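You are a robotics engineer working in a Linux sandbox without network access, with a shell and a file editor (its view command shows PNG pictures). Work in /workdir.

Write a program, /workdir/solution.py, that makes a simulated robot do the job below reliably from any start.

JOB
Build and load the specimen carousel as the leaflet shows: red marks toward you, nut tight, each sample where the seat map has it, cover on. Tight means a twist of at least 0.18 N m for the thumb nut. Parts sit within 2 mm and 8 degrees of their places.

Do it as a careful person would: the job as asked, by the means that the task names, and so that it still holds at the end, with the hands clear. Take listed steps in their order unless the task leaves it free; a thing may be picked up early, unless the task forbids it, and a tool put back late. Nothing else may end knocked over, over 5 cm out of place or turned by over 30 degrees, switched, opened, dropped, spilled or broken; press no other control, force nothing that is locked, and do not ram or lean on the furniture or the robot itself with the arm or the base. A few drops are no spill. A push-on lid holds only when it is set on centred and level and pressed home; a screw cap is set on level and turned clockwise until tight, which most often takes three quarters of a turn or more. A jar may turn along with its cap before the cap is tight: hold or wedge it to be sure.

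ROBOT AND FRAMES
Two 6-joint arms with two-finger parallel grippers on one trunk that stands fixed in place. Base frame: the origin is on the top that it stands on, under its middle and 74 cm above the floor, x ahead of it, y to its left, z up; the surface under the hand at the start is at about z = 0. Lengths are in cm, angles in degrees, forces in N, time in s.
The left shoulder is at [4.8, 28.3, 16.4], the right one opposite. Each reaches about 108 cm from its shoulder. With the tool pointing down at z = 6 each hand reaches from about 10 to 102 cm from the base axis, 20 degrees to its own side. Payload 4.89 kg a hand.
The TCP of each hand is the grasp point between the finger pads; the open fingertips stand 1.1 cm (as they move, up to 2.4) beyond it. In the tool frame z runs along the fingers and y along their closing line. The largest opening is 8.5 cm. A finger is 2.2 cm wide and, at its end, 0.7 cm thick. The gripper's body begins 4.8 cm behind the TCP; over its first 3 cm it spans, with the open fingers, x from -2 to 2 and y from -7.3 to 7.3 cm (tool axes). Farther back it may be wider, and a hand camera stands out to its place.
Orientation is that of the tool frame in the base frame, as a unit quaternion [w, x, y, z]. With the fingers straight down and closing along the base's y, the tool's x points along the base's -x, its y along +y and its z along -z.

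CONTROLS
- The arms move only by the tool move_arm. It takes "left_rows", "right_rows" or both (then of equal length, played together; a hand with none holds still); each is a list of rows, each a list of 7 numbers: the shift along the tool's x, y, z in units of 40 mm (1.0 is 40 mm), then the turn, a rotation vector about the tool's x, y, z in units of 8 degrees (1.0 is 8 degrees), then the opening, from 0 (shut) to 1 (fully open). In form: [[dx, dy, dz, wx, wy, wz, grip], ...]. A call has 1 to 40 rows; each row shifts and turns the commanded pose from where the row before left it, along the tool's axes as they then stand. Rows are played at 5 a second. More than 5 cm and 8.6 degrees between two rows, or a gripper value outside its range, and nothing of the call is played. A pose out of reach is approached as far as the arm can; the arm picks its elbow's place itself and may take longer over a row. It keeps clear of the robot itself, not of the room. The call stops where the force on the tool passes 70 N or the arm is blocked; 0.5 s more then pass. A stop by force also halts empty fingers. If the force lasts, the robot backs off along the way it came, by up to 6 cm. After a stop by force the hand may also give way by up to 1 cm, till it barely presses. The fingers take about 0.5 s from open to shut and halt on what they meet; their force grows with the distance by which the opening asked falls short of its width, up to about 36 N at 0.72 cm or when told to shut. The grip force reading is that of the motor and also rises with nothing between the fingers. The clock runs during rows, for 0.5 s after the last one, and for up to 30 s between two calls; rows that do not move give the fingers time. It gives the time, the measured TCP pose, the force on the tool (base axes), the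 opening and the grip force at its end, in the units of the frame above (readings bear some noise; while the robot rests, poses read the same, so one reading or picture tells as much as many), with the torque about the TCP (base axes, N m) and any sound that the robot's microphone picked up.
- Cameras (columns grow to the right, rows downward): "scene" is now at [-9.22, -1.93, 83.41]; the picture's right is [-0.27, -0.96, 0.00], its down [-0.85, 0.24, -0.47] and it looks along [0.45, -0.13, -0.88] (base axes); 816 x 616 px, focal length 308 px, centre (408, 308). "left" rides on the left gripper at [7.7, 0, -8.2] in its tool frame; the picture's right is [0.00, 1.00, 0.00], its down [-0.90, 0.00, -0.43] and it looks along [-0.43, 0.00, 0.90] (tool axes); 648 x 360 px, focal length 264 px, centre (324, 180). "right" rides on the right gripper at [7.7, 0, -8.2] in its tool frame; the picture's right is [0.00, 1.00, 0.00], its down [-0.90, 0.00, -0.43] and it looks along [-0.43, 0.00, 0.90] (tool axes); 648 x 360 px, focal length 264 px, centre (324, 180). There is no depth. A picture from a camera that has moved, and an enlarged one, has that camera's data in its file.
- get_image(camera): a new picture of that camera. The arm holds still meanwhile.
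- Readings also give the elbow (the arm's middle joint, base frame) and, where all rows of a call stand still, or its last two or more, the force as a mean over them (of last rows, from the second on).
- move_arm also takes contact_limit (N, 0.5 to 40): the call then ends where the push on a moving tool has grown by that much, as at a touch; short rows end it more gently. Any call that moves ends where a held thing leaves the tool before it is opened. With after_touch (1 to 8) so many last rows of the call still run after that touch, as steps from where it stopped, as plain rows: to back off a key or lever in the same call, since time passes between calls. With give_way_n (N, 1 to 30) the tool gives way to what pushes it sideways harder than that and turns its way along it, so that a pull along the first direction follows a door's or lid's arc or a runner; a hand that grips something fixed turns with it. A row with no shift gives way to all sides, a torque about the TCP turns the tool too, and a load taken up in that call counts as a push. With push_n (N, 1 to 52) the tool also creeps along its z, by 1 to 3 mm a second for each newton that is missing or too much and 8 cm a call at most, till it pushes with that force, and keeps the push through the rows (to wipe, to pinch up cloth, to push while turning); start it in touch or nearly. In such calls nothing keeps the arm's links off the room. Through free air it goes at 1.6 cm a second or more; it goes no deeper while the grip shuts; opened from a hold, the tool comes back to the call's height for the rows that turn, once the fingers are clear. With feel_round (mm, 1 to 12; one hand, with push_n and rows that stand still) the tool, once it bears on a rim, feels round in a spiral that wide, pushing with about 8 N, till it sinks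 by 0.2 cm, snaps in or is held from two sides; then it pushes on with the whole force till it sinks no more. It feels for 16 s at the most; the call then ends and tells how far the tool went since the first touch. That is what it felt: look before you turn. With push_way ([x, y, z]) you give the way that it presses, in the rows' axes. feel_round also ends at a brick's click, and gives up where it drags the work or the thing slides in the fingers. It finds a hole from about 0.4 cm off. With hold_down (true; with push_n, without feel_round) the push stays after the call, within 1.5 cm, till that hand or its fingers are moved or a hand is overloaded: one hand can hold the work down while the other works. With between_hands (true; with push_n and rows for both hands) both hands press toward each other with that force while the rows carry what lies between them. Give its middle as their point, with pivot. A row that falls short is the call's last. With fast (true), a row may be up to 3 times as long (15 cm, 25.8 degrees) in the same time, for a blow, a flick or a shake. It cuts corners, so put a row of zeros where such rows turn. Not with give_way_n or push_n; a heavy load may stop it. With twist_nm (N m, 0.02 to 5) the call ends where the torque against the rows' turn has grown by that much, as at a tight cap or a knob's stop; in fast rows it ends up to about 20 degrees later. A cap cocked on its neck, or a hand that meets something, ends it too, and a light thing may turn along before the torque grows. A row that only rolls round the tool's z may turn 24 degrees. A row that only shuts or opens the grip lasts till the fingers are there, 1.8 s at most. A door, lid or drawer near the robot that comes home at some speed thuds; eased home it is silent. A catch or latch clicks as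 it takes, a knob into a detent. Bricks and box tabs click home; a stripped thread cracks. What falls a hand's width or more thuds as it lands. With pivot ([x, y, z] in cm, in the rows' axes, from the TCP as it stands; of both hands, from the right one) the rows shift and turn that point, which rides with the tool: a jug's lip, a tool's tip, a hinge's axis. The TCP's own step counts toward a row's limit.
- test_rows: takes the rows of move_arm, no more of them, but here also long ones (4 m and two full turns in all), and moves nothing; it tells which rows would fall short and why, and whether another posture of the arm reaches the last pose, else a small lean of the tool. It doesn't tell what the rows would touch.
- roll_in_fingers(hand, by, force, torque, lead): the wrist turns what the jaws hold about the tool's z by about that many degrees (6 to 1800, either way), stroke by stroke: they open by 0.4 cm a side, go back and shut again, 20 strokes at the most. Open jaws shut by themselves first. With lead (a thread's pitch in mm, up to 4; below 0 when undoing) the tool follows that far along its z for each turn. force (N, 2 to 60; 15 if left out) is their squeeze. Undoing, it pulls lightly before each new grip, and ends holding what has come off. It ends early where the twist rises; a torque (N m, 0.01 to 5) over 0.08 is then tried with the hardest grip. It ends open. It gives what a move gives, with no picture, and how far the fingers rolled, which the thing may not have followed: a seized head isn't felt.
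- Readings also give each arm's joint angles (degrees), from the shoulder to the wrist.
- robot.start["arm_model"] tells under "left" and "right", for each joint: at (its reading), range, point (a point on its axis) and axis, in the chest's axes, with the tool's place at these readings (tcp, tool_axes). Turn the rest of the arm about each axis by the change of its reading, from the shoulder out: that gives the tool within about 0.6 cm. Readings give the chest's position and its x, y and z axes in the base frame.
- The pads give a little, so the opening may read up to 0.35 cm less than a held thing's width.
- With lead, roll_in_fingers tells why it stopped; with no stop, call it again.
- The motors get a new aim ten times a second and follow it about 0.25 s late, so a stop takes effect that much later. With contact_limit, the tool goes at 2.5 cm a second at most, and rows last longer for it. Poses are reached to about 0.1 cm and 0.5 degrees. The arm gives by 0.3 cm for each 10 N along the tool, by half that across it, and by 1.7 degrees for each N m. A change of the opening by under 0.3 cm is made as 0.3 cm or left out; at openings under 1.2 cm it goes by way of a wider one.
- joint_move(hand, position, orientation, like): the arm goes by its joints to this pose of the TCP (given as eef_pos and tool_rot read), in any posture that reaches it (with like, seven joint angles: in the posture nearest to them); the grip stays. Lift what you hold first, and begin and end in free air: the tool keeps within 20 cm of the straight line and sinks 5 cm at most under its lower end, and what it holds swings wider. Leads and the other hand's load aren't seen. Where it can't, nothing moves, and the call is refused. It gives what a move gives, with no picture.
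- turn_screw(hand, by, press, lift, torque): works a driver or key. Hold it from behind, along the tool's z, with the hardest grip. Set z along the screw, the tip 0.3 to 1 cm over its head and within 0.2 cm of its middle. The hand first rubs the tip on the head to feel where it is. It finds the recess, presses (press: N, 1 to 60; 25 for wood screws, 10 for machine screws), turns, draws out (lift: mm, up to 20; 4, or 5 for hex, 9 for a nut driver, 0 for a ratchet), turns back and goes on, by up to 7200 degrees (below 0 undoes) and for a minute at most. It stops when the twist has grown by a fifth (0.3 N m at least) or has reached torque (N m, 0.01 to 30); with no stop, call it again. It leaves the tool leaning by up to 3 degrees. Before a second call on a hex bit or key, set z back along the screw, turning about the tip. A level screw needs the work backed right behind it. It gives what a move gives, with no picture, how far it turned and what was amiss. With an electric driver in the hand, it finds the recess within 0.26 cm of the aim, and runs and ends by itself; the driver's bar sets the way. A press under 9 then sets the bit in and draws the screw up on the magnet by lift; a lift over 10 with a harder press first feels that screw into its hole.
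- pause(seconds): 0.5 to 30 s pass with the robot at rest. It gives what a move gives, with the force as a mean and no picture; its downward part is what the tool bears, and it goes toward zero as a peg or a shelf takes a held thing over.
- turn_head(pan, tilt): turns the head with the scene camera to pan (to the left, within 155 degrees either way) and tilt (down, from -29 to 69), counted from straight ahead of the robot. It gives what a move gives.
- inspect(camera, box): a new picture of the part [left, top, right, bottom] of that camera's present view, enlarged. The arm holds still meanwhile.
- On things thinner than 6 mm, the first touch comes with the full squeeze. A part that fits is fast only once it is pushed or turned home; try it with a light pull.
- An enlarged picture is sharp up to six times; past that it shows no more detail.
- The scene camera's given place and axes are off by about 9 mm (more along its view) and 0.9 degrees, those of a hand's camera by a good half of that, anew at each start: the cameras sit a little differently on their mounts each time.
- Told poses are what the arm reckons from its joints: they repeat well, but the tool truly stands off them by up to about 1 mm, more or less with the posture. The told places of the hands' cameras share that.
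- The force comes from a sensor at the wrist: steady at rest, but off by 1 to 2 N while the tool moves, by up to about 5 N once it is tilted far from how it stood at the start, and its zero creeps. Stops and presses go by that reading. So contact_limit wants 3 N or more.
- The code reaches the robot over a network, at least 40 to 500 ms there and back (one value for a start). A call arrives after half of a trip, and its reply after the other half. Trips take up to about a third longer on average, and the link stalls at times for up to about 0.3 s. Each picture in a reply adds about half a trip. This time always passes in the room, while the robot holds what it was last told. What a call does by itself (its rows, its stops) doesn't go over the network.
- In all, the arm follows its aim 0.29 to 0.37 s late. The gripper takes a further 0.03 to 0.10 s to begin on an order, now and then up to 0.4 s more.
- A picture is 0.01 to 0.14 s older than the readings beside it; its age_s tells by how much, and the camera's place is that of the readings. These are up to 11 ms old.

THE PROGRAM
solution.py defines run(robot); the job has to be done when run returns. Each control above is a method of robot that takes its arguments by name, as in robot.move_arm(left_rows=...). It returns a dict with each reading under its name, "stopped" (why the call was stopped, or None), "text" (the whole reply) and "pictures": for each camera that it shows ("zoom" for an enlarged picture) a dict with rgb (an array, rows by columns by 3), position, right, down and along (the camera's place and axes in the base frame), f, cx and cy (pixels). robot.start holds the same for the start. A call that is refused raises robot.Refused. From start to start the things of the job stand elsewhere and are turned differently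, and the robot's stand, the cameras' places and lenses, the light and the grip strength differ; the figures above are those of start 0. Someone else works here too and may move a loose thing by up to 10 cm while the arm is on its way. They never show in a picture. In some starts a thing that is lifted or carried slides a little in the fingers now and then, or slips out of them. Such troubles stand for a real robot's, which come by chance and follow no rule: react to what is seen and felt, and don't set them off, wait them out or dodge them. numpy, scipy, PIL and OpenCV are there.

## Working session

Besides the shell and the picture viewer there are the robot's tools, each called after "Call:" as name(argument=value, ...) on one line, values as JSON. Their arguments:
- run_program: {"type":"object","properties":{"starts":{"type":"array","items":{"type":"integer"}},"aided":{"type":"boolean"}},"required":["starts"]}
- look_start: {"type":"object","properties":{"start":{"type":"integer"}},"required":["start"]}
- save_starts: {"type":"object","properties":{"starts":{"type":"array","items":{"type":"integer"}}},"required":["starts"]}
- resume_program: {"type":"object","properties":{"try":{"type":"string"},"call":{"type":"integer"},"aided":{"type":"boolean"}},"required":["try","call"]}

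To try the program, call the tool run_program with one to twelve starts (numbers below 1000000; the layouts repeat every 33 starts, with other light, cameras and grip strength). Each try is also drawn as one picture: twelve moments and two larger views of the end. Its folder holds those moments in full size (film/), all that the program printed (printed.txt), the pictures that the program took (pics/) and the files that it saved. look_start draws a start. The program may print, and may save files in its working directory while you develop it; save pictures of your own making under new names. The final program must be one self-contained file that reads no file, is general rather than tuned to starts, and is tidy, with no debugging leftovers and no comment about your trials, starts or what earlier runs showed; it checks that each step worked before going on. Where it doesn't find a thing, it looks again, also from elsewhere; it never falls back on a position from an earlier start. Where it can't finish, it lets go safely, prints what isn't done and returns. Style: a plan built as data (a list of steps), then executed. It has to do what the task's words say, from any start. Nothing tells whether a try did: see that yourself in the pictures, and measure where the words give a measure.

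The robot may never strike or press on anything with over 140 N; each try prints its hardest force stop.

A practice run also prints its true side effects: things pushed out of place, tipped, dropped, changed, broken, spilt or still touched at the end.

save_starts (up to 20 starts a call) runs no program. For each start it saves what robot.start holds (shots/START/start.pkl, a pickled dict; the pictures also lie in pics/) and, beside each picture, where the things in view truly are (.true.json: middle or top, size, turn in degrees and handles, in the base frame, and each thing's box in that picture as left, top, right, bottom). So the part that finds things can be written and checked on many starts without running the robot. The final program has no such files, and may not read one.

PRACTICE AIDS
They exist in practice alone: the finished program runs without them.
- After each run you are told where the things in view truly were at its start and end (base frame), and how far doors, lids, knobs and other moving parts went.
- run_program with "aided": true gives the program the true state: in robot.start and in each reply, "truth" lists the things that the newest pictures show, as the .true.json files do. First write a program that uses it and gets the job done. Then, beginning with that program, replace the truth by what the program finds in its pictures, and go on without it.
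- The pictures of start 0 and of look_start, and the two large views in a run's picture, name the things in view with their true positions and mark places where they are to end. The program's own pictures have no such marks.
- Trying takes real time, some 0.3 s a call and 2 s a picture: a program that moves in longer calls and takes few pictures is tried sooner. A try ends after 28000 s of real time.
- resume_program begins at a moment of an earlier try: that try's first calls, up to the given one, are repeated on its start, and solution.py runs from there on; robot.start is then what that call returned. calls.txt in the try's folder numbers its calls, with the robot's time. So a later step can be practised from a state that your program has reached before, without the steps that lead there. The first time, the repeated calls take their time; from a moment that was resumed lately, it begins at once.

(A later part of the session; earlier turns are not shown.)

```bash
cd /workdir; cat src/45_route.py src/50_hand.py src/55_cell.py
```

```text
# ---------------------------------------------------------------- routes
# A path is a list of tool poses, one row apart.

CRUISING_LEVELS = (6, 8.5, 11, 14, 19, 25, 31, 39, 47)
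UPPER_ARM_MARGINS = [0.7] * 3 + [-0.6] * 5 + [0.7] * 5    # its tube is slimmer than its ends


def paced(leg, shift=4.4, swing=7.8):
    """The poses along leg(0..1), a row apart and gentle at both ends."""
    marks = np.linspace(0, 1, 17)
    fine = [leg(mark) for mark in marks]
    effort = np.cumsum([0] + [
        max(np.linalg.norm(b[:3, 3] - a[:3, 3]) / shift, np.linalg.norm(turn_vector(a[:3, :3].T @ b[:3, :3])) / swing)
        for a, b in zip(fine, fine[1:])])
    if effort[-1] < 1e-3:
        return []
    shares = np.ones(math.ceil(effort[-1]) + 1)
    shares[[0, -1]] = 0.5
    return [leg(mark) for mark in np.interp(np.cumsum(shares) / shares.sum() * effort[-1], effort, marks)]


def straight(start, end, shift=4.4, swing=7.8):
    way, turning = end[:3, 3] - start[:3, 3], turn_vector(end[:3, :3] @ start[:3, :3].T)
    return paced(lambda t: pose_of(start[:3, 3] + t * way, turn(turning, t) @ start[:3, :3]), shift, swing)


def sweep(side, start, end):
    """The path along which every joint turns evenly, or None."""
    first, last = joints_for(side, start), joints_for(side, end)
    if first is None or last is None:
        return None
    return paced(lambda t: arm_at(side, first + t * (last - first))[0])


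class Space:
    """What one arm has to keep clear of: solids, the other arm and itself. The bulk is what it bears, as balls."""

    def __init__(self, side, bulk, solids, other):
        self.side, self.bulk, self.solids, self.other = side, bulk, solids, other

    def arm_balls(self, poses):
        postures = [(pose, joints_for(self.side, pose)) for pose in poses]
        return np.vstack([placed_balls(pose, self.bulk) for pose in poses]
                         + [link for _, joints in postures if joints is not None for link in arm_at(self.side, joints)[1:]])

    def rooms(self, poses):
        """The smallest gap that each pose leaves; the links need more of it than the hand."""
        spheres, least = [], np.full(len(poses), -np.inf)
        for index, pose in enumerate(poses):
            joints = joints_for(self.side, pose)
            if joints is not None:
                _, upper, fore, wrist = arm_at(self.side, joints)
                hand = placed_balls(pose, self.bulk)
                spheres.append(np.vstack([hand, grown(upper[8:], UPPER_ARM_MARGINS), grown(np.vstack([fore, wrist]), 0.7)]))
                hand = grown(hand, np.where(hand[:, 3] > 0, 0, -1.7))
                least[index] = min(ball_gap(upper, np.vstack([wrist[4:], hand])) - 2.2, ball_gap(fore, hand) - 2.2,
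                                   ball_gap(self.other, np.vstack([upper, fore, wrist, hand])) - 2.5)
        if spheres:
            reached = np.isfinite(least)
            gaps = solid_gaps(self.solids, np.vstack(spheres)).reshape(len(spheres), -1)
            least[reached] = np.minimum(least[reached], gaps.min(1))
        return least

    def room(self, poses):
        return float(self.rooms(poses).min())

    def routes(self, start, goal):
        """Paths from start to goal that keep clear, the simplest first. They may be tight only near their ends."""
        ends = [(start[:3, 3], self.room([start]) - 0.15), (goal[:3, 3], max(0.0, self.room([goal])) - 0.15)]

        def clear(path):
            return path is not None and all(
                room >= min(1.5, *(least + 0.25 * gap(pose[:3, 3], point) for point, least in ends))
                for pose, room in zip(path, self.rooms(path)))

        outs, ins = self.exits(start, clear), self.exits(goal, clear)
        for stops in self.detours(outs, ins, clear) if outs and ins else ():
            legs = [sweep(self.side, a, b) for a, b in zip(stops, stops[1:])]
            yield sum([straight(start, stops[0]), *legs, straight(stops[-1], goal)], [])

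    def exits(self, pose, clear):
        """Poses at the cruising levels that are in straight reach: upward if possible, else aslant."""
        rises = np.maximum(0, np.subtract(CRUISING_LEVELS, lowest_of(pose, self.bulk)))
        for way in (UP, -pose[:3, 2], *(UP + 0.6 * bearing(angle) for angle in range(0, 360, 45))):
            found = list(takewhile(lambda end: clear(straight(pose, end)),
                                   (shifted(pose, way * rise / way[2]) for rise in rises)))
            if found:
                return found
        return []

    def detours(self, outs, ins, clear):
        """Stops that are clear sweeps apart: first on one level, then by way of random postures."""
        for first, last in zip_longest(outs, ins):
            stops = outs[-1] if first is None else first, ins[-1] if last is None else last
            if clear(sweep(self.side, *stops)):
                yield stops
        dice, trees = np.random.default_rng(1), [[[pose] for pose in outs], [[pose] for pose in ins]]
        first, last = (joints_for(self.side, poses[0]) for poses in (outs, ins))
        for _ in range(200 if first is not None and last is not None else 0):
            via = first + dice.uniform() * (last - first) + dice.normal(0, [25, 0, 0, 0, 0, 40])
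            via[1:3] = dice.uniform(-35, 40), dice.uniform(35, 120)
            via[3:5] = via[1] + via[2], 90
            pose, linked = arm_at(self.side, via)[0], []
            for tree in trees if clear([pose]) and lowest_of(pose, self.bulk) > 12 else ():
                branch = min(tree, key=lambda stops: dice.uniform(1, 2) * np.linalg.norm(stops[-1] - pose))
                if clear(sweep(self.side, branch[-1], pose)):
                    tree.append(branch + [pose])
                    linked.append(tree[-1])
            if len(linked) == 2:
                yield linked[0] + linked[1][-2::-1]
# ---------------------------------------------------------------- one hand

class Trouble(Exception):
    """A step didn't work out."""


class Hand:
    """One arm with its gripper and its camera."""

    def __init__(self, robot, side):
        self.robot, self.side = robot, side
        self.read(robot.start)
        self.opening = min(self.width, FULL_OPENING)
        picture = self.robot.start["pictures"].get(side) or robot.get_image(camera=side)["pictures"][side]
        self.lens = picture
        self.camera = inverse(self.pose) @ View(picture).told
        self.mount, self.cast = np.eye(4), np.ones(3)
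        self.held, self.hold = None, None

    def read(self, reply):
        side = self.side
        rotation = Rotation.from_quat(np.roll(reply[f"{side}_tool_rot"], -1)).as_matrix()
        self.pose = pose_of(reply[f"{side}_eef_pos"], rotation)
        self.joints = np.delete(reply[f"{side}_joint angles"], 2)
        self.width = reply[f"{side}_width"]
        self.force = np.array(reply[f"{side}_wrist_force"], float)
        self.torque = np.array(reply[f"{side}_ft_torque"], float)
        self.stopped = reply.get("stopped")
        return reply

    def rows(self, path):
        grip = float(np.clip(self.opening / FULL_OPENING, 0, 1))
        steps = [inverse(a) @ b for a, b in zip([self.pose] + path, path)]
        return [[*map(float, step[:3, 3] / 4), *map(float, turn_vector(step[:3, :3]) / 8), grip] for step in steps]

    def send(self, rows, **options):
        return self.read(self.robot.move_arm(**{f"{self.side}_rows": rows}, **options))

    def can_follow(self, path):
        stride = math.ceil(len(path) / 39)
        rows = self.rows(path[::-1][::stride][::-1])
        return not any("fall short" in key for key in self.robot.test_rows(**{f"{self.side}_rows": rows}))

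    def follow(self, path, **options):
        """Plays the path, and tells whether the tool came to its end."""
        if not path:
            return True
        rows = self.rows(path)
        for first in range(0, len(rows), 40):
            self.send(rows[first:first + 40], **options)
            self.check_hold()
            if self.stopped:
                return False
        miss = inverse(self.pose) @ path[-1]
        return np.linalg.norm(miss[:3, 3]) < 1.2 and np.linalg.norm(turn_vector(miss[:3, :3])) < 4

    def move(self, goal, shift=3.0, **options):
        return self.follow(straight(self.pose, goal, shift), **options)

    def set_opening(self, opening):
        self.opening = opening
        self.send(self.rows([self.pose]))

    def press(self, force, **options):
        self.send(self.rows([self.pose] * 2), push_n=force, **options)
        self.check_hold()

    def check_hold(self):
        if self.held and self.width < 0.7:
            raise Trouble(f"the {self.held.name} slipped out of the fingers")

    def bulk(self):
        """The gripper and what it holds, as balls in the tool's frame."""
        load = [] if self.held is None else [placed_balls(self.hold, self.held.hull)]
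        return np.vstack([hand_balls(max(self.opening, self.width)), *load])

    def balls(self):
        _, *links = arm_at(self.side, self.joints)
        return np.vstack([*links, placed_balls(self.pose, self.bulk())])

    def view_from(self, pose, picture=None):
        """The picture as taken from this pose of the tool, with the gripper and the arm in the way."""
        tip, half = finger_length(self.width), self.width / 2
        view = View(self.lens if picture is None else picture)
        view.told, view.mount, view.cast = pose @ self.camera, self.mount, self.cast
        view.blockers = [Convex.prism(rectangle(x, y, (0, sign * (half + out))), low, high).placed(pose, 0.05)
                         for sign in (-1, 1) for x, y, out, low, high in (
                             (1.1, 0.36, 0.36, tip - 3.8, tip), (0.8, 0.67, 0.67, tip - 3.8, tip - 0.6),
                             (1.9, 2.5, 2.3, -8, tip - 3.4))]
        joints = self.joints if pose is self.pose else joints_for(self.side, pose)
        view.balls = np.vstack(arm_at(self.side, joints)[1:3])
        return view

    def enlarge(self, box):
        reply = self.robot.inspect(camera=self.side, box=[int(edge) for edge in box])
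        return self.view_from(self.pose, reply["pictures"]["zoom"])

    def picture(self):
        return self.view_from(self.pose, self.robot.get_image(camera=self.side)["pictures"][self.side])

    def box_round(self, points, border):
        """The smallest box of the picture's own proportions that takes in the points."""
        whole = self.view_from(self.pose)
        pixels = whole.project(points)
        spare = border * whole.scale(points.mean(0))
        low, high = np.maximum(pixels.min(0) - spare, 0), np.minimum(pixels.max(0) + spare, whole.size)
        steps = np.gcd(*whole.size)
        size = whole.size // steps * np.clip(math.ceil(np.max((high - low) / whole.size) * steps), steps // 6, steps)
        corner = np.clip(np.round((low + high - size) / 2), 0, whole.size - size)
        return [*corner, *(corner + size)]
# ---------------------------------------------------------------- both arms among the things

PARKS = [np.array([pan, lift, elbow, lift + elbow, 90, roll], float) for lift, elbow in ((-20, 100), (-5, 35))
         for pan in (15, -10, -35, -70, -105, -135, -160) for roll in (0, 90)]


class Cell:
    """The two hands, and what is known of the table."""

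    def __init__(self, robot):
        self.hands = [Hand(robot, "right"), Hand(robot, "left")]
        self.where, self.mounted, self.last_seen = {}, [], {}
        self.dice, self.setbacks = np.random.default_rng(0), 0
        self.unknown = [Solid.standing(pose_of([70, 0, 0]), 0, 27, (44, 50))]

    def other(self, hand):
        return self.hands[hand is self.hands[0]]

    def loose(self):
        return [kind for kind in PARTS if kind in self.where and kind not in self.mounted]

    def lose(self, kind, point):
        self.where.pop(kind, None)
        self.last_seen[kind] = point

    def doubt(self):
        """A random cost that grows with the setbacks in a step, so that no failed choice is made for ever."""
        return 0.4 * self.setbacks * self.dice.random()

    def solids(self, without=()):
        known = [solid for kind, pose in self.where.items() if kind not in without for solid in kind.solids(pose)]
        return [TABLE, *MAST, *BOUNDS, *self.unknown, *known]

    def space(self, hand, bulk=None, without=(), parked=False):
        """With parked, only the other arm's foot counts, since the rest of it can make way."""
        other = self.other(hand).balls()
        return Space(hand.side, hand.bulk() if bulk is None else bulk, self.solids(without), other[:4] if parked else other)

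    def parks(self, hand, needed, wished):
        """Poses at which the arm is clear of the needed balls and, if it may be, of the wished ones; the best first."""
        found = []
        for joints in PARKS:
            pose, *links = arm_at(hand.side, joints)
            arm = np.vstack([*links, placed_balls(pose, hand.bulk())])[4:]
            if ball_gap(arm, needed) > 2.5:
                effort = np.abs(joints - hand.joints) @ [1, 1, 1, 0, 0, 0.3]
                found.append((effort + 40 * max(0.0, 7 - ball_gap(arm, wished)), pose))
        return [pose for _, pose in sorted(found, key=lambda entry: entry[0])]

    def drive(self, hand, goal):
        """Takes the first clear route that the arm can follow; False if there is none."""
        for path in islice(self.space(hand).routes(hand.pose, goal), 6):
            if not path or hand.can_follow(path):
                if not hand.follow(path):
                    raise Trouble(f"the {hand.side} arm was stopped on its way")
                return True
        return False

    def reach(self, hand, goal, ahead=()):
        """Brings the tool to the goal, with the other arm clear of the way and of the poses ahead; False if it can't."""
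        other, space = self.other(hand), self.space(hand, parked=True)
        path = next(space.routes(hand.pose, goal), None)
        if path is None:
            return False
        needed, wished = (space.arm_balls([hand.pose, *poses, *ahead]) for poses in ([goal], path))
        if ball_gap(other.balls(), wished) > 6:
            return self.drive(hand, goal)
        return any(self.drive(other, park) and self.drive(hand, goal) for park in self.parks(other, needed, wished)[:5])

    def travel(self, hand, goal, ahead=()):
        if not self.reach(hand, goal, ahead):
            raise Trouble(f"no clear way for the {hand.side} arm")

    def furnished(self, hand, view):
        """The view with the other arm, the mast and the boards in the way."""
        tall = MAST + [solid for board in BOARDS if board in self.where for solid in board.solids(self.where[board])]
        view = view.behind([solid.blocker(0.3) for solid in tall])
        view.balls = np.vstack([view.balls, self.other(hand).balls()])
        return view

    def look_at(self, hand, points, border=0.5):
        return self.furnished(hand, hand.enlarge(hand.box_round(np.atleast_2d(points), border)))

    def viewpoints(self, points, distance, hands, taken):
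        """Hands and poses from which the points show, the best first; eyes taken before are avoided."""
        middle, found = points.mean(0), []
        for hand in hands:
            space = self.space(hand, parked=True)
            for yaw, pitch in product(range(0, 360, 30), (0, 18, -18)):
                turned = pose_of(rotation=tool_down(yaw, pitch))
                pose = shifted(turned, middle - place(turned @ hand.camera, distance * unit([0, -0.12, 1])))
                if space.room([pose]) < 1.5:
                    continue
                view = self.furnished(hand, hand.view_from(pose))
                view.balls = np.vstack([view.balls[:-len(hand.balls())], space.other])
                alike = max((unit(eye - middle) @ unit(view.eye - middle) for eye in taken), default=0.0)
                effort = np.abs(joints_for(hand.side, pose) - hand.joints) @ [1, 1, 1, 0, 0, 0.5]
                merit = view.resolves(points).mean() - 3 * max(0.0, alike - 0.82) - effort / 1500 - abs(pitch) / 500
                found.append((merit, hand, pose))
        return [(hand, pose) for _, hand, pose in sorted(found, key=lambda entry: -entry[0])]

    def face(self, points, distance, hands=None, taken=()):
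        """Brings a camera to where it sees the points, and tells whose it is."""
        for hand, pose in self.viewpoints(np.atleast_2d(points), distance, hands or self.hands, taken)[:6]:
            if self.reach(hand, pose):
                return hand
        raise Trouble("no camera can be brought to look there")
```

```bash
cd /workdir; cat src/65_plan_view.py src/70_find.py src/75_survey.py
```

```text
# ---------------------------------------------------------------- the table from above

def grid(middle, half, step, z=0.0):
    """Level cells round the middle, as an array of rows by columns by 3."""
    x, y = (at + step * np.arange(-int(far / step), int(far / step) + 1) for at, far in zip(middle, half))
    return np.dstack([*np.meshgrid(x, y, indexing="ij"), np.full((len(x), len(y)), z)])


def work_area(stand, step):
    """The cells of the table that the parts may lie on."""
    return grid(place(stand, [3, 2.5, 0]), (30, 54), step)


def table_colour(view, stand):
    colours, seen = view.plan_view(grid(place(stand, [0, 0, 0]), (18, 40), 2))
    return np.median(colours[seen], axis=0) if seen.any() else np.full(3, 128.0)


def contrast(colours, ground):
    """How the colours differ from the ground in tint and in brightness."""
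    ratio = np.log((colours + 8.0) / (ground + 8.0))
    shade = ratio.mean(-1)
    return ratio - shade[..., None], shade


def paper(colours, table):
    tint, shade = contrast(colours, table)
    return np.minimum((tint[..., 2] - tint[..., 0]) / 0.2, (shade + 0.7) / 0.3)


def blue(colours, _):
    return 3 * (colours[..., 2] - colours[..., 0]) / (colours[..., 2] + colours[..., 0] + 40)


def match_pattern(sights, cells, measure, inside, outside, yaws, allowed=True):
    """The pose among the cells at which the measure holds at the inside points and not at the outside ones.

    The sights are pairs of a view and the table's colour in it."""
    step = cells[1, 0, 0] - cells[0, 0, 0]
    rows, columns = cells.shape[:2]
    spare = int(np.linalg.norm(outside[:, :2], axis=1).max() / step) + 2
    wider = grid(cells.mean((0, 1)), (np.array([rows, columns]) // 2 + spare + 0.5) * step, step)
    fields = {}
    for z in {*inside[:, 2], *outside[:, 2]}:
        least = np.full(wider.shape[:2], np.nan)
        for view, table in sights:
            colours, seen = view.plan_view(wider + UP * z)
            least[seen] = np.fmin(least, measure(colours, table))[seen]
        fields[z] = cv2.GaussianBlur(np.nan_to_num(np.clip(least, 0, 1), nan=0.5), (0, 0), 0.8)
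    scores = np.zeros((len(yaws), rows, columns))
    for score, yaw in zip(scores, yaws):
        for points, sign in ((inside, 1), (outside, -1)):
            for (row, column), z in zip(np.rint(points @ turn(UP, yaw)[:2].T / step).astype(int) + spare, points[:, 2]):
                score += fields[z][row:row + rows, column:column + columns] * (sign / len(points))
    index, row, column = np.unravel_index(np.where(allowed, scores, -1).argmax(), scores.shape)
    return upright(cells[row, column], yaws[index])


def frame_points(half, z):
    """Points along the sides of a rectangle."""
    corners = rectangle(*half)
    flat = np.vstack([np.linspace(a, b, 11)[1:-1] for a, b in zip(corners, np.roll(corners, -1, 0))])
    return np.c_[flat, np.full(len(flat), z)]


def find_plate(views, cells):
    """Where the stand's blue plate lies."""
    inside, outside = (frame_points(np.add(STAND_HALF, rim), STAND_PLATE) for rim in (-1, 1))
    return match_pattern([(view, None) for view in views], cells, blue, inside, outside, np.arange(0, 180, 5))


def find_boards(views, stand):
    """The leaflet and the seat map, which stand behind the stand and face it."""
    sights = [(view, table_colour(view, stand)) for view in views]
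    cells = grid(place(stand, [29, 5, 0]), (9, 42), 0.5)
    found, free = {}, True
    for board in BOARDS:
        found[board] = match_pattern(sights, cells, paper, board.rim(0.8), board.rim(-0.8),
                                     yaw_of(stand) + np.arange(-24, 25, 2), free)
        free = np.abs(place(inverse(found[board]), cells)[..., 1]) > LEAFLET.half[1] + SEAT_MAP.half[1] - 3
    return found


PLAN_STEP = 0.2
SMALL_THING = Shape(0.1).ring(0.8, 1.7).ring(1.0, 1.7).ring(1.25, 1.7)


class Plan:
    """A view laid flat over the table, without the edges of the things already known."""

    def __init__(self, view, cells):
        self.view, self.cells, self.fields = view, cells, {}
        self.fresh = np.ones(view.rgb.shape[:2], np.uint8)

    def erase(self, shape, pose):
        radius = max(2, round(0.35 * float(self.view.scale(pose[:3, 3]))))
        for pixel in np.rint(self.view.project(self.view.visible_edges(shape, pose)[0])).astype(int):
            cv2.circle(self.fresh, pixel.tolist(), radius, 0, -1)
        self.fields = {}

    def field(self, z):
        if z not in self.fields:
            colours, seen = self.view.plan_view(self.cells + UP * z)
            fresh = cv2.remap(self.fresh, np.float32(self.view.project(self.cells + UP * z)), None, cv2.INTER_NEAREST)
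            self.fields[z] = edge_field(colours, 1.0, cv2.erode(np.uint8(seen), np.ones((5, 5))) & fresh)
        return self.fields[z]

    def spots(self, shape, period, floor, count):
        """Where the shape's level edges are borne out best: pairs of a score and the shape's middle."""
        flat = np.abs(shape.tangents[:, 2]) < 0.1
        points, tangents = shape.points[flat], shape.tangents[flat]
        levels = np.round(points[:, 2] * 2.5) / 2.5
        half = int(np.linalg.norm(points[:, :2], axis=1).max() / PLAN_STEP) + 1
        fields = {z: np.pad(self.field(z + floor), [(half, half)] * 2 + [(0, 0)]) for z in set(levels)
                  if np.mean(levels == z) > 0.1}
        scores = 0
        for yaw in np.arange(0, period or 1, 4):
            to_plan = turn(UP, yaw)[1::-1].T
            scores = np.maximum(scores, sum(
                correlate(field, points[levels == z] @ to_plan / PLAN_STEP, tangents[levels == z] @ to_plan, half)
                for z, field in fields.items()) / len(points))
        found = []
        for _ in range(count):
            _, score, _, at = cv2.minMaxLoc(scores)
            found.append((score, self.cells[at[::-1]] + UP * floor + shape.middle))
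            cv2.circle(scores, at, half, 0, -1)
        return found
# ---------------------------------------------------------------- finding the things

LARGE = [RACK, COVER, TURRET, SHUTTLE]
CLEAR_FIT, WORST_FIT = 0.42, 2.2
TURRET_MARKS = turret_marks()


def is_flat(pose):
    return abs(pose[2, 2]) > 0.985


def settle(view, kind, pose, reach=0.15, rise=0.001):
    """The pose fitted to the view; rise is how far its height may be off."""
    swing = (0.01, 0.01, 15 if kind.period else 0.01) if is_flat(pose) else (15, 15, 15)
    return fit(view, kind.shape, pose, reach, (1, 1, rise), swing)


def floor_at(cell, point, kind):
    """The height of what lies under the point, and whether that has holes for a sample's pin."""
    tops = [(solid.top, thing in (RACK, TURRET))
            for thing, pose in cell.where.items() if thing in (STAND, *LARGE) and thing is not kind
            for solid in thing.solids(pose) if solid.distance(np.array([[*point[:2], solid.pose[2, 3]]]))[0] < 0]
    return max(tops, default=(0.0, False))


def on_floor(cell, view, kind, pose):
    """The pose moved along the line of sight to the floor that suits its apparent size best."""
    free = settle(view, kind, pose, rise=0.7)
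    sight, foot = kind.middle(free) - view.eye, kind.outside(free)[:, 2].min()
    options = []
    for level, holed in {floor_at(cell, view.eye + sight * share, kind) for share in np.linspace(0.6, 1.3, 36)}:
        for sunk in (0.0, 0.8) if holed and kind.is_sample and tilt_of(free) < 5 else (0.0,):
            slid = shifted(free, sight * (level - sunk - foot) / sight[2])
            supported = abs(floor_at(cell, kind.middle(slid), kind)[0] - level) < 0.05
            options.append((abs(level - sunk - foot) + 0.8 * (not supported) - 0.3 * sunk, slid))
    return settle(view, kind, min(options, key=lambda option: option[0])[1], 0.08)


def recognise(cell, view, kind, point, reach):
    """The pose in which the view shows such a thing near the point, if it shows one at all."""
    floor = max(0.0, point[2] - kind.height / 2)
    rough = [search(view, kind.shape, [kind.laid(rotation, point, floor) for rotation in rotations], reach, 0.08)
             for rotations in kind.rests]
    pose = max((settle(view, kind, pose, 0.2, 0.3 if kind in SMALL else 0.001) for pose in rough),
               key=lambda pose: evidence(view, kind.shape, pose))
    if kind is TURRET:
        return max((pose @ upright((0, 0, 0), yaw) for yaw in range(0, 360, 36)),
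                   key=lambda turned: agreement(view, TURRET_MARKS, turned, 0.04))
    return on_floor(cell, view, kind, pose) if kind in SMALL else pose


def colour_of(view, kind, pose):
    """The colour of a small thing's top, or of a sample's crystal; None where that is hidden."""
    rings = ((0.45, SAMPLE_TOP), (0.45, SAMPLE_TOP - 0.4)) if kind.is_sample else ((0.8, kind.height),)
    points = place(pose, np.vstack([np.c_[circle(radius, 16), np.full(16, z)] for radius, z in rings]))
    shown = view.behind(kind.shape.blockers(pose, 0.08)[:2] * kind.is_sample).shows(points)
    return np.median(view.colours(points[shown], 1.5), axis=0) / view.cast if shown.sum() >= 6 else None


def colour_misfit(colour, kind):
    """About 1 where the colour is as far from the kind's own as the light can make it."""
    if colour is None:
        return 0.6
    both = np.array([colour, kind.colour], float)
    levels = both.max(1) + 20
    seen, own = both @ np.exp(2j * np.pi * np.arange(3) / 3) / levels
    hue = np.angle(seen / own) * math.sqrt(abs(seen * own))
    return math.hypot(hue / 0.12, (abs(seen) - abs(own)) / 0.25, math.log(levels[0] / levels[1]) / 0.55)


class Finding:
    """A small thing in a view: for each kind that it might be, its pose and how badly it would fit."""

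    def __init__(self, cell, view, kinds, point, reach):
        shapes = {kind.shape: kind for kind in kinds}
        poses = {shape: recognise(cell, view, kind, point, reach) for shape, kind in shapes.items()}
        weights = {shape: evidence(view, shape, pose) for shape, pose in poses.items()}
        best = max(weights, key=weights.get)
        self.clarity, self.middle = agreement(view, best, poses[best]), shapes[best].middle(poses[best])
        colour = colour_of(view, shapes[best], poses[best])
        self.poses = {kind: poses[kind.shape] for kind in kinds}
        self.misfits = {kind: 0.5 * (weights[best] - weights[kind.shape]) + 6 * max(0.0, 0.65 - self.clarity)
                        + colour_misfit(colour, kind) for kind in kinds}


def name_findings(findings, kinds):
    """The poses of the kinds, with each finding taken for one kind at most."""
    misfits = np.array([[finding.misfits[kind] for finding in findings] for kind in kinds]).reshape(len(kinds), len(findings))
    return {kinds[row]: findings[column].poses[kinds[row]]
            for row, column in zip(*linear_sum_assignment(np.minimum(misfits, WORST_FIT))) if misfits[row, column] < WORST_FIT}


def sight_large(cell, hand, plan, kinds):
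    for kind in kinds:
        (score, point), = plan.spots(kind.shape, 180 * (kind in (RACK, SHUTTLE)), 0.0, 1)
        outside = kind.hull[:, :3] + point * [1, 1, 0]
        if score > 0.27 and plan.view.shows(outside).mean() > 0.6:
            view = cell.look_at(hand, grid(point, [kind.radius] * 2, kind.radius, point[2]).reshape(-1, 3))
            pose = recognise(cell, view, kind, point, 0.8)
            if agreement(view, kind.shape, pose) > CLEAR_FIT:
                cell.where[kind] = pose
                plan.erase(kind.shape, pose)


def sight_small(cell, hand, plan, kinds, findings):
    """Enlarges whatever small thing the plan shows anew, and adds it to the findings."""
    view = plan.view
    floors = [0.0] + [TURRET_LEVEL] * (TURRET in cell.mounted)
    for score, point in sorted((spot for floor in floors for spot in plan.spots(SMALL_THING, 0, floor, 14)),
                               key=lambda spot: -spot[0]):
        known = [kind.middle(pose) for kind, pose in cell.where.items() if kind in SMALL]
        known = np.array([view.eye + 99 * UP, *known, *(finding.middle for finding in findings)])
        beside = segment_gaps(known, view.eye, 1.5 * point - 0.5 * view.eye).min() < 1.5
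        if score > 0.2 and not beside and view.resolves(point + np.c_[circle(1.2, 6), np.zeros(6)]).all():
            finding = Finding(cell, cell.look_at(hand, point, 2.0), kinds, point - 0.6 * UP, 1.2)
            if finding.clarity > CLEAR_FIT and cdist([finding.middle], known).min() > 1.4:
                findings.append(finding)


def explore(cell, wanted, around, spread):
    """Looks over the table from place after place, the likeliest first, till every wanted thing is found."""
    stand = cell.where[STAND]
    area = work_area(stand, 2).reshape(-1, 3) + UP
    area = area[solid_gaps(cell.solids(), np.c_[area + 2 * UP, np.zeros(len(area))] + [0, 0, 4.5, 0]) > 0]
    belief = (1 + np.sum(((area - around)[:, :2] / spread) ** 2, 1)) ** -2.0
    nearness = np.exp(-0.5 * (cdist(area, area) / 14) ** 2)
    small = [kind for kind in wanted if kind in SMALL]
    dice, findings, eyes = np.random.default_rng(0), [], []
    for _ in range(20):
        patch = belief * nearness[np.argmax(nearness @ belief)]
        points = area[dice.choice(len(area), 120, p=patch / patch.sum())]
        hand = cell.face(points, 34, taken=[eye for eye in eyes if gap(eye, points.mean(0)) < 25])
        view = cell.furnished(hand, hand.picture())
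        plan = Plan(view, work_area(stand, PLAN_STEP))
        for kind in set(cell.where) - set(BOARDS):
            plan.erase(kind.shape, cell.where[kind])
        sight_large(cell, hand, plan, [kind for kind in LARGE if kind in wanted and kind not in cell.where])
        if small:
            sight_small(cell, hand, plan, small, findings)
        named = name_findings(findings, small)
        if all(kind in cell.where or kind in named for kind in wanted):
            cell.where.update(named)
            return
        eyes.append(view.eye)
        belief *= np.where(view.resolves(area), 0.08, 1 - 0.4 * patch / patch.max())
    cell.where.update(name_findings(findings, small))
    raise Trouble("not to be found: " + ", ".join(kind.name for kind in wanted if kind not in cell.where))
# ---------------------------------------------------------------- getting to know the table

LOOKOUTS = [([50, -22, 50], 90), ([35, -22, 50], 90), ([65, -22, 45], 90)]
SURVEY_OPENING = 2.0


def find_stand(cell):
    """Looks down from high up with both hands till the stand is found; gives each hand's whole and enlarged view."""
    for hand in cell.hands:
        hand.opening = SURVEY_OPENING
        hand.move(lifted(hand.pose, max(1.0, 40 - hand.pose[2, 3])), 4.4)
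    for point, yaw in LOOKOUTS:
        for hand in cell.hands:
            mirror = MIRROR[hand.side]
            cell.travel(hand, mirror @ pose_of(point, tool_down(yaw, -8)) @ mirror)
        wholes = [cell.furnished(hand, hand.picture()) for hand in cell.hands]
        rough = find_plate(wholes, grid((50, 0), (45, 40), 0.5))
        views = [cell.look_at(hand, STAND.outside(rough), 1.5) for hand in cell.hands]
        fits = [(view, spot_stand(view, rough @ upright((0, 0, 0), flip))) for view in views for flip in (0, 180)]
        view, pose = max(fits, key=lambda entry: agreement(entry[0], STAND.shape, entry[1]))
        if agreement(view, STAND.shape, pose) > 0.55:
            cell.where[STAND] = upright(pose[:3, 3] * [1, 1, 0], yaw_of(pose))
            return wholes, views
    raise Trouble("the stand isn't to be seen")


def calibrate_camera(cell, hand, far_view):
    """Finds how the hand's camera sits on its mount, and its colour cast, from views of the stand."""
    marks, views, sights, eyes = STAND.outside(cell.where[STAND]), [far_view], [], []
    while views or len(eyes) < 7:
        if not views:
            cell.face(marks, 21, [hand], eyes[-3:])
            views.append(cell.look_at(hand, marks, 1.5))
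            eyes.append(views[0].eye)
        view = views.pop()
        seen = spot_stand(view, cell.where[STAND])
        if agreement(view, STAND.shape, seen) > 0.55:
            sights.append((view, seen))
        if len(sights) == 4:
            hand.mount[:], cell.where[STAND] = calibrate(sights, cell.where[STAND])
            table = table_colour(hand.picture(), cell.where[STAND])
            hand.cast[:] = np.exp(contrast(table, TABLE_COLOUR)[0])
            return
    raise Trouble("the stand doesn't show clearly enough")


def survey(cell):
    wholes, far_views = find_stand(cell)
    cell.where.update(find_boards(wholes, cell.where[STAND]))
    cell.unknown = [Solid.standing(np.eye(4), 0, 6, (200, 200)), *beyond_boards(cell.where[STAND])]
    for hand, view in zip(cell.hands, far_views):
        calibrate_camera(cell, hand, view)
    cell.where.update(find_boards(wholes, cell.where[STAND]))
    explore(cell, [RACK, *PARTS], cell.where[STAND][:3, 3], (32, 60))
    cell.unknown = beyond_boards(cell.where[STAND])
```

```bash
cd /workdir; cat src/80_moves.py
```

```text
# ---------------------------------------------------------------- choosing a move

SPARE_TO_PICK, SPARE_TO_LET_GO = 1.1, 0.6
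HOVER, STEEPEST_LEAN, HIGHEST_DROP = 5.0, 44.0, 0.42
PITCHES = (0, -12, 12, -24, 24, -33, 33, -41, 41)
SIGHT_LINE = np.array([[7.7 * share, 0, 1.5 - (9.7 + HOVER) * share, 0.7] for share in np.linspace(0.15, 0.9, 9)])
RACK_HOLES = [(x, 4.5 * y, RACK_TOP - PIN_TOP) for x in (-2.3, 2.3) for y in range(-2, 3)]


@dataclass(eq=False)
class Grip:
    tool: np.ndarray     # the tool's pose in the part's frame
    width: float
    pitch: float = 0.0   # how far the tool leans from the part's axis
    cost: float = 0.0
    lay: float = None    # the tool's lean for laying the part on the table, where it can't be stood upright
    play: float = 0.35   # how far the width may turn out otherwise

    def fingers(self, spare):
        return np.vstack([finger_balls(self.width), finger_balls(self.width + spare)])


@dataclass(eq=False)
class Place:
    pose: np.ndarray
    floor: float         # the level that the fingertips can't pass
    onto: Kind = None    # what takes the part up; None for the table
    cost: float = 0.0


@dataclass(eq=False)
class Move:
    hand: Hand
    kind: Kind
    grip: Grip
    place: Place


def backed(tool, by):
    return tool @ pose_of([0, 0, -by])


def lean_of(tool):
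    return 180 - tilt_of(tool)


def pinch(level, yaw, pitch, width, deeper=0.0, aside=0.0, cost=0.0, lay=None):
    """The grip whose fingertips reach so much deeper than the level on the part's axis."""
    rotation = tool_down(yaw, pitch)
    point = UP * level + rotation @ [aside, 0, deeper - finger_length(width)]
    return Grip(pose_of(point, rotation), width, pitch, cost + abs(aside) / 2, lay)


def standing_grips(kind, yaws):
    fit = FITS[kind]
    if kind.is_sample:
        return [pinch(fit.level, yaw, 0, fit.width, deeper, 0, cost) for yaw in yaws[0] + np.arange(0, 360, 6)
                for deeper, cost in ((0.35, 0.0), (0.13, 0.5))] + [
            pinch(fit.level, yaw, pitch, fit.width, 0.2, aside, 0.6 + abs(pitch) / 20)
            for yaw in yaws for pitch in PITCHES for aside in (-0.5, 0, 0.5)]
    widths = {0: 5.4, 90: 4.6, 180: 5.4, 270: 4.6} if kind is SHUTTLE else dict.fromkeys(yaws, fit.width)
    return [pinch(fit.lowest + 0.22 + (1.1 - abs(pitch) / 90) * math.sin(math.radians(abs(pitch))), yaw, pitch, width,
                  0, -pitch / 90, abs(pitch) / 15) for yaw, width in widths.items() for pitch in PITCHES]


def tipping_grips(kind, tilt, yaws):
    """Grips on a thing that lies on its side or top, with which the hand can tip it over to its next rest."""
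    fit, rest = FITS[kind], 15 if not kind.is_sample else 43 if tilt < 140 else 110
    return [pinch(fit.level, yaw, sign * (tilt - lean), fit.width, 0.2, aside, abs(lean - 33) / 30, sign * (tilt - lean - rest))
            for yaw in yaws for sign in (-1, 1) for lean in (24, 33, 41) for aside in (-0.25, 0, 0.25)]


def rough_grips(kind, pose, yaws):
    """Upright grips at any turn on a thing that lies aslant. They serve only to carry it to a freer spot."""
    width = max(FITS[kind].width, 2.2)
    point = [*kind.middle(pose)[:2], kind.outside(pose)[:, 2].min() + 0.25 + finger_length(width)]
    return [Grip(inverse(pose) @ pose_of(point, tool_down(yaw)) @ pose_of([aside, 0, 0]), width, 90, 5 + abs(aside), 0, width - 1)
            for yaw in yaws for aside in (-0.6, 0, 0.6)]


def grips(kind, pose):
    """The grips that may serve for the part as it lies."""
    tilt, yaws = tilt_of(pose), heading(pose[2, :2]) + np.arange(0, 360, 15)
    rough = rough_grips(kind, pose, yaws) if kind in SMALL and tilt > 20 else []
    return rough + (tipping_grips(kind, tilt, yaws) if tilt > 65 else standing_grips(kind, yaws))


def joint_travel(first, last):
    return float(np.abs(first - last) @ [1, 1, 1, 0.3, 0.3, 0.5])


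def arm_costs(space, *stages):
    """How awkward it is for the arm to pass through the stages, each a list of poses; infinite where it can't."""
    room = np.min([space.rooms(poses) for poses in stages], 0)
    costs = np.where(room > 0.4, np.maximum(0, 2.5 - room) / 2, np.inf)
    for index in np.flatnonzero(np.isfinite(costs)):
        joints = joints_for(space.side, stages[0][index])
        slack = np.minimum(joints - JOINT_LOW, JOINT_HIGH - joints)
        costs[index] += np.maximum(0, 1 - slack / [10, 10, 8, 15, 15, 25]).sum()
    return costs


def picks(cell, kind, without=(), beside=()):
    """The ways to take the part, as triples of a cost, a hand and a grip, the best first."""
    pose = cell.where[kind]
    solids = cell.solids([kind, *without]) + list(beside)
    options = [grip for grip in grips(kind, pose) if lean_of(pose @ grip.tool) < STEEPEST_LEAN]
    found = []
    for width in {grip.width for grip in options}:
        group = [grip for grip in options if grip.width == width]
        tools = np.array([pose @ grip.tool for grip in group])
        fingers = group[0].fingers(SPARE_TO_PICK)
        room = np.min([clearances(solids, backed(tools, by), fingers) for by in (0, 1.5, 3, HOVER)], 0)
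        group, tools, room = list(compress(group, room > 0.12)), tools[room > 0.12], room[room > 0.12]
        if not group:
            continue
        low_view = np.maximum(0, 0.75 - tools[:, 2, :3] @ unit([7.7, 0, -10.5 - HOVER]))
        costs = [grip.cost for grip in group] + 1.5 * np.maximum(0, 0.9 - room) + 5 * low_view
        costs += [4 * max(0.0, 0.2 - lowest_of(tool, fingers)) for tool in tools]
        costs += np.clip(0.2 - clearances(solids, tools, SIGHT_LINE), 0, 1.5)
        for hand in cell.hands:
            space = Space(hand.side, GRIPPER_BODY, solids, cell.other(hand).balls()[:4])
            totals = costs + arm_costs(space, tools, backed(tools, HOVER))
            found += [(total + joint_travel(hand.joints, joints_for(hand.side, tool)) / 600, hand, grip)
                      for total, tool, grip in zip(totals, tools, group) if np.isfinite(total)]
    return sorted(((cost + cell.doubt(), hand, grip) for cost, hand, grip in found), key=lambda entry: entry[0])


def drop_of(place, grip):
    """How far above its place the part still is when the fingertips reach the floor."""
    return max(0.0, place.floor - lowest_of(place.pose @ grip.tool, finger_balls(grip.width)))


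def best_place(cell, hand, kind, grip, places, start, without=()):
    """The cost of the best of the places for this grip, and that place."""
    places = [place for place in places if lean_of(place.pose @ grip.tool) < STEEPEST_LEAN]
    drops = np.array([drop_of(place, grip) for place in places])
    if not places or drops.min() > HIGHEST_DROP:
        return np.inf, None
    solids = cell.solids([kind, *without])
    tools = np.array([lifted(place.pose @ grip.tool, drop + 0.12) for place, drop in zip(places, drops)])
    room = clearances(solids, tools, grip.fingers(SPARE_TO_LET_GO))
    costs = [place.cost for place in places] + 4 * np.maximum(0, 0.45 - room) + 3 * np.maximum(0, drops - 0.2)
    order = []
    for index in np.flatnonzero((room > 0.1) & (drops <= HIGHEST_DROP)):
        joints = joints_for(hand.side, tools[index])
        if joints is not None:
            order.append((costs[index] + joint_travel(start, joints) / 600, index))
    space = Space(hand.side, GRIPPER_BODY, solids, cell.other(hand).balls()[:4])
    best = np.inf, None
    for cost, index in sorted(order):
        if cost > best[0] - 0.1:
            break
        tool = tools[index]
        turns = [tool @ upright((0, 0, 0), roll) for roll in (-60, 60) if kind is NUT and places[index].onto]
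        cost += arm_costs(space, [tool], [lookout(kind, places[index], tool)], *zip(turns))[0]
        best = min(best, (cost, places[index]), key=lambda entry: entry[0])
    return best


def lookout(kind, place, tool):
    """Where the hand looks at its load and at the place before it sets the load down."""
    fit = FITS[kind]
    return lifted(tool, fit.above) @ pose_of([-fit.aside, 0, 0]) if place.onto else lifted(tool, 2)


def best_move(cell, kind, places_for, without=()):
    """The cheapest way to bring the part to one of the places that its grip allows, or None."""
    least, move = np.inf, None
    for cost, hand, grip in picks(cell, kind, without):
        if cost > least - 0.25:
            break
        start = joints_for(hand.side, cell.where[kind] @ grip.tool)
        more, place = best_place(cell, hand, kind, grip, places_for(grip), start, without)
        if cost + more < least:
            least, move = cost + more, Move(hand, kind, grip, place)
    return move


def spun(pose, period):
    return [pose @ upright((0, 0, 0), spin) for spin in np.arange(0, 360, period or 15)]


def seats(cell, kind):
    """For a grip, the part's places on the carousel."""
    onto = FITS[kind].onto
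    seat = cell.where[onto] @ inverse(onto.seat) @ kind.seat
    places = [Place(pose, seat[2, 3] + PIN_TOP * kind.is_sample, onto) for pose in spun(seat, kind.period)]
    return lambda grip: [] if abs(grip.pitch) > (12 if kind.is_sample else 24) else places


def free_spots(cell, kind, around):
    """Costs and points of clear places on the table, away from the stand."""
    stand = cell.where[STAND]
    points = grid(place(stand, [3, 2.5, 0]), (18, 36), 2, 1.0).reshape(-1, 3)
    tall = [solid for solid in cell.solids([kind]) if solid.top > 0] + [Solid.standing(stand, 0, 9, radius=9)]
    room = np.minimum(solid_gaps(tall, np.c_[points, np.full(len(points), kind.radius)]),
                      cdist(points[:, :2], SHOULDER[:2] * [[1, 1], [1, -1]]).min(1) - 18 - kind.radius)
    costs = np.where(room > 1.2, 0.25 * np.maximum(0, 8 - room) + cdist(points, [around])[:, 0] / 60, np.inf)
    found = []
    while len(found) < 6 and np.isfinite(costs.min()):
        point = points[costs.argmin()]
        found.append((costs.min(), point))
        costs[np.linalg.norm(points - point, axis=1) < 7] = np.inf
    return found


def rack_places(cell, kind):
    """The free holes in the rack that the turret won't overhang."""
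    others = [solid for other in cell.loose() for solid in other.solids(cell.where[other])] + [TABLE]
    places = []
    for hole in RACK_HOLES if RACK in cell.where else ():
        pose = cell.where[RACK] @ pose_of(hole)
        distance = gap(pose[:3, 3], cell.where[STAND][:3, 3])
        if distance > 12 and solid_gaps(others, np.array([[*kind.middle(pose) + 0.5 * UP, 2]]))[0] > 0:
            places += [Place(turned, pose[2, 3] + PIN_TOP, RACK, distance / 40) for turned in spun(pose, 30)]
    return places


def asides(cell, kind, around):
    """For a grip, the places where the part can wait. An upright sample waits in the rack."""
    spots, holes = free_spots(cell, kind, around), rack_places(cell, kind)

    def places_for(grip):
        if grip.lay is None and kind.is_sample:
            return holes
        rotations = [turn(UP, yaw) if grip.lay is None else tool_down(yaw, grip.lay) @ grip.tool[:3, :3].T
                     for yaw in range(0, 360, 30)]
        return [Place(kind.laid(rotation, point, 0.0), 0.0, None, cost) for cost, point in spots for rotation in rotations]

    return places_for


def move_aside(cell, kind):
    """A move that sets the part aside, or first a loose part that hems it in."""
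    middle = kind.middle(cell.where[kind])
    near = sorted((other for other in cell.loose() if other is not kind),
                  key=lambda other: gap(other.middle(cell.where[other]), middle) - other.radius)
    for count in range(6):
        move = best_move(cell, kind, asides(cell, kind, middle), near[:count])
        if move and count:
            other = near[count - 1]
            move = best_move(cell, other, asides(cell, other, 2 * other.middle(cell.where[other]) - middle))
        if move:
            return move
    raise Trouble(f"no way to grip the {kind.name}")


def move_toward_seat(cell, kind):
    return best_move(cell, kind, seats(cell, kind)) or move_aside(cell, kind)


def would_be_covered(cell, kind):
    """Whether the loaded turret would keep the hands from the part."""
    stand = cell.where[STAND]
    distance = gap(kind.middle(cell.where[kind]), stand[:3, 3]) - TURRET.radius - kind.radius
    if not 1 < distance < 12:
        return distance <= 1
    carousel = Solid.standing(stand, TURRET_LEVEL, NUT.seat[2, 3] + NUT_TOP, radius=TURRET.radius)
    before, after = (min((cost for cost, *_ in picks(cell, kind, cell.loose(), beside)), default=9.0)
                     for beside in ((), [carousel]))
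    return after > before + 0.8
```

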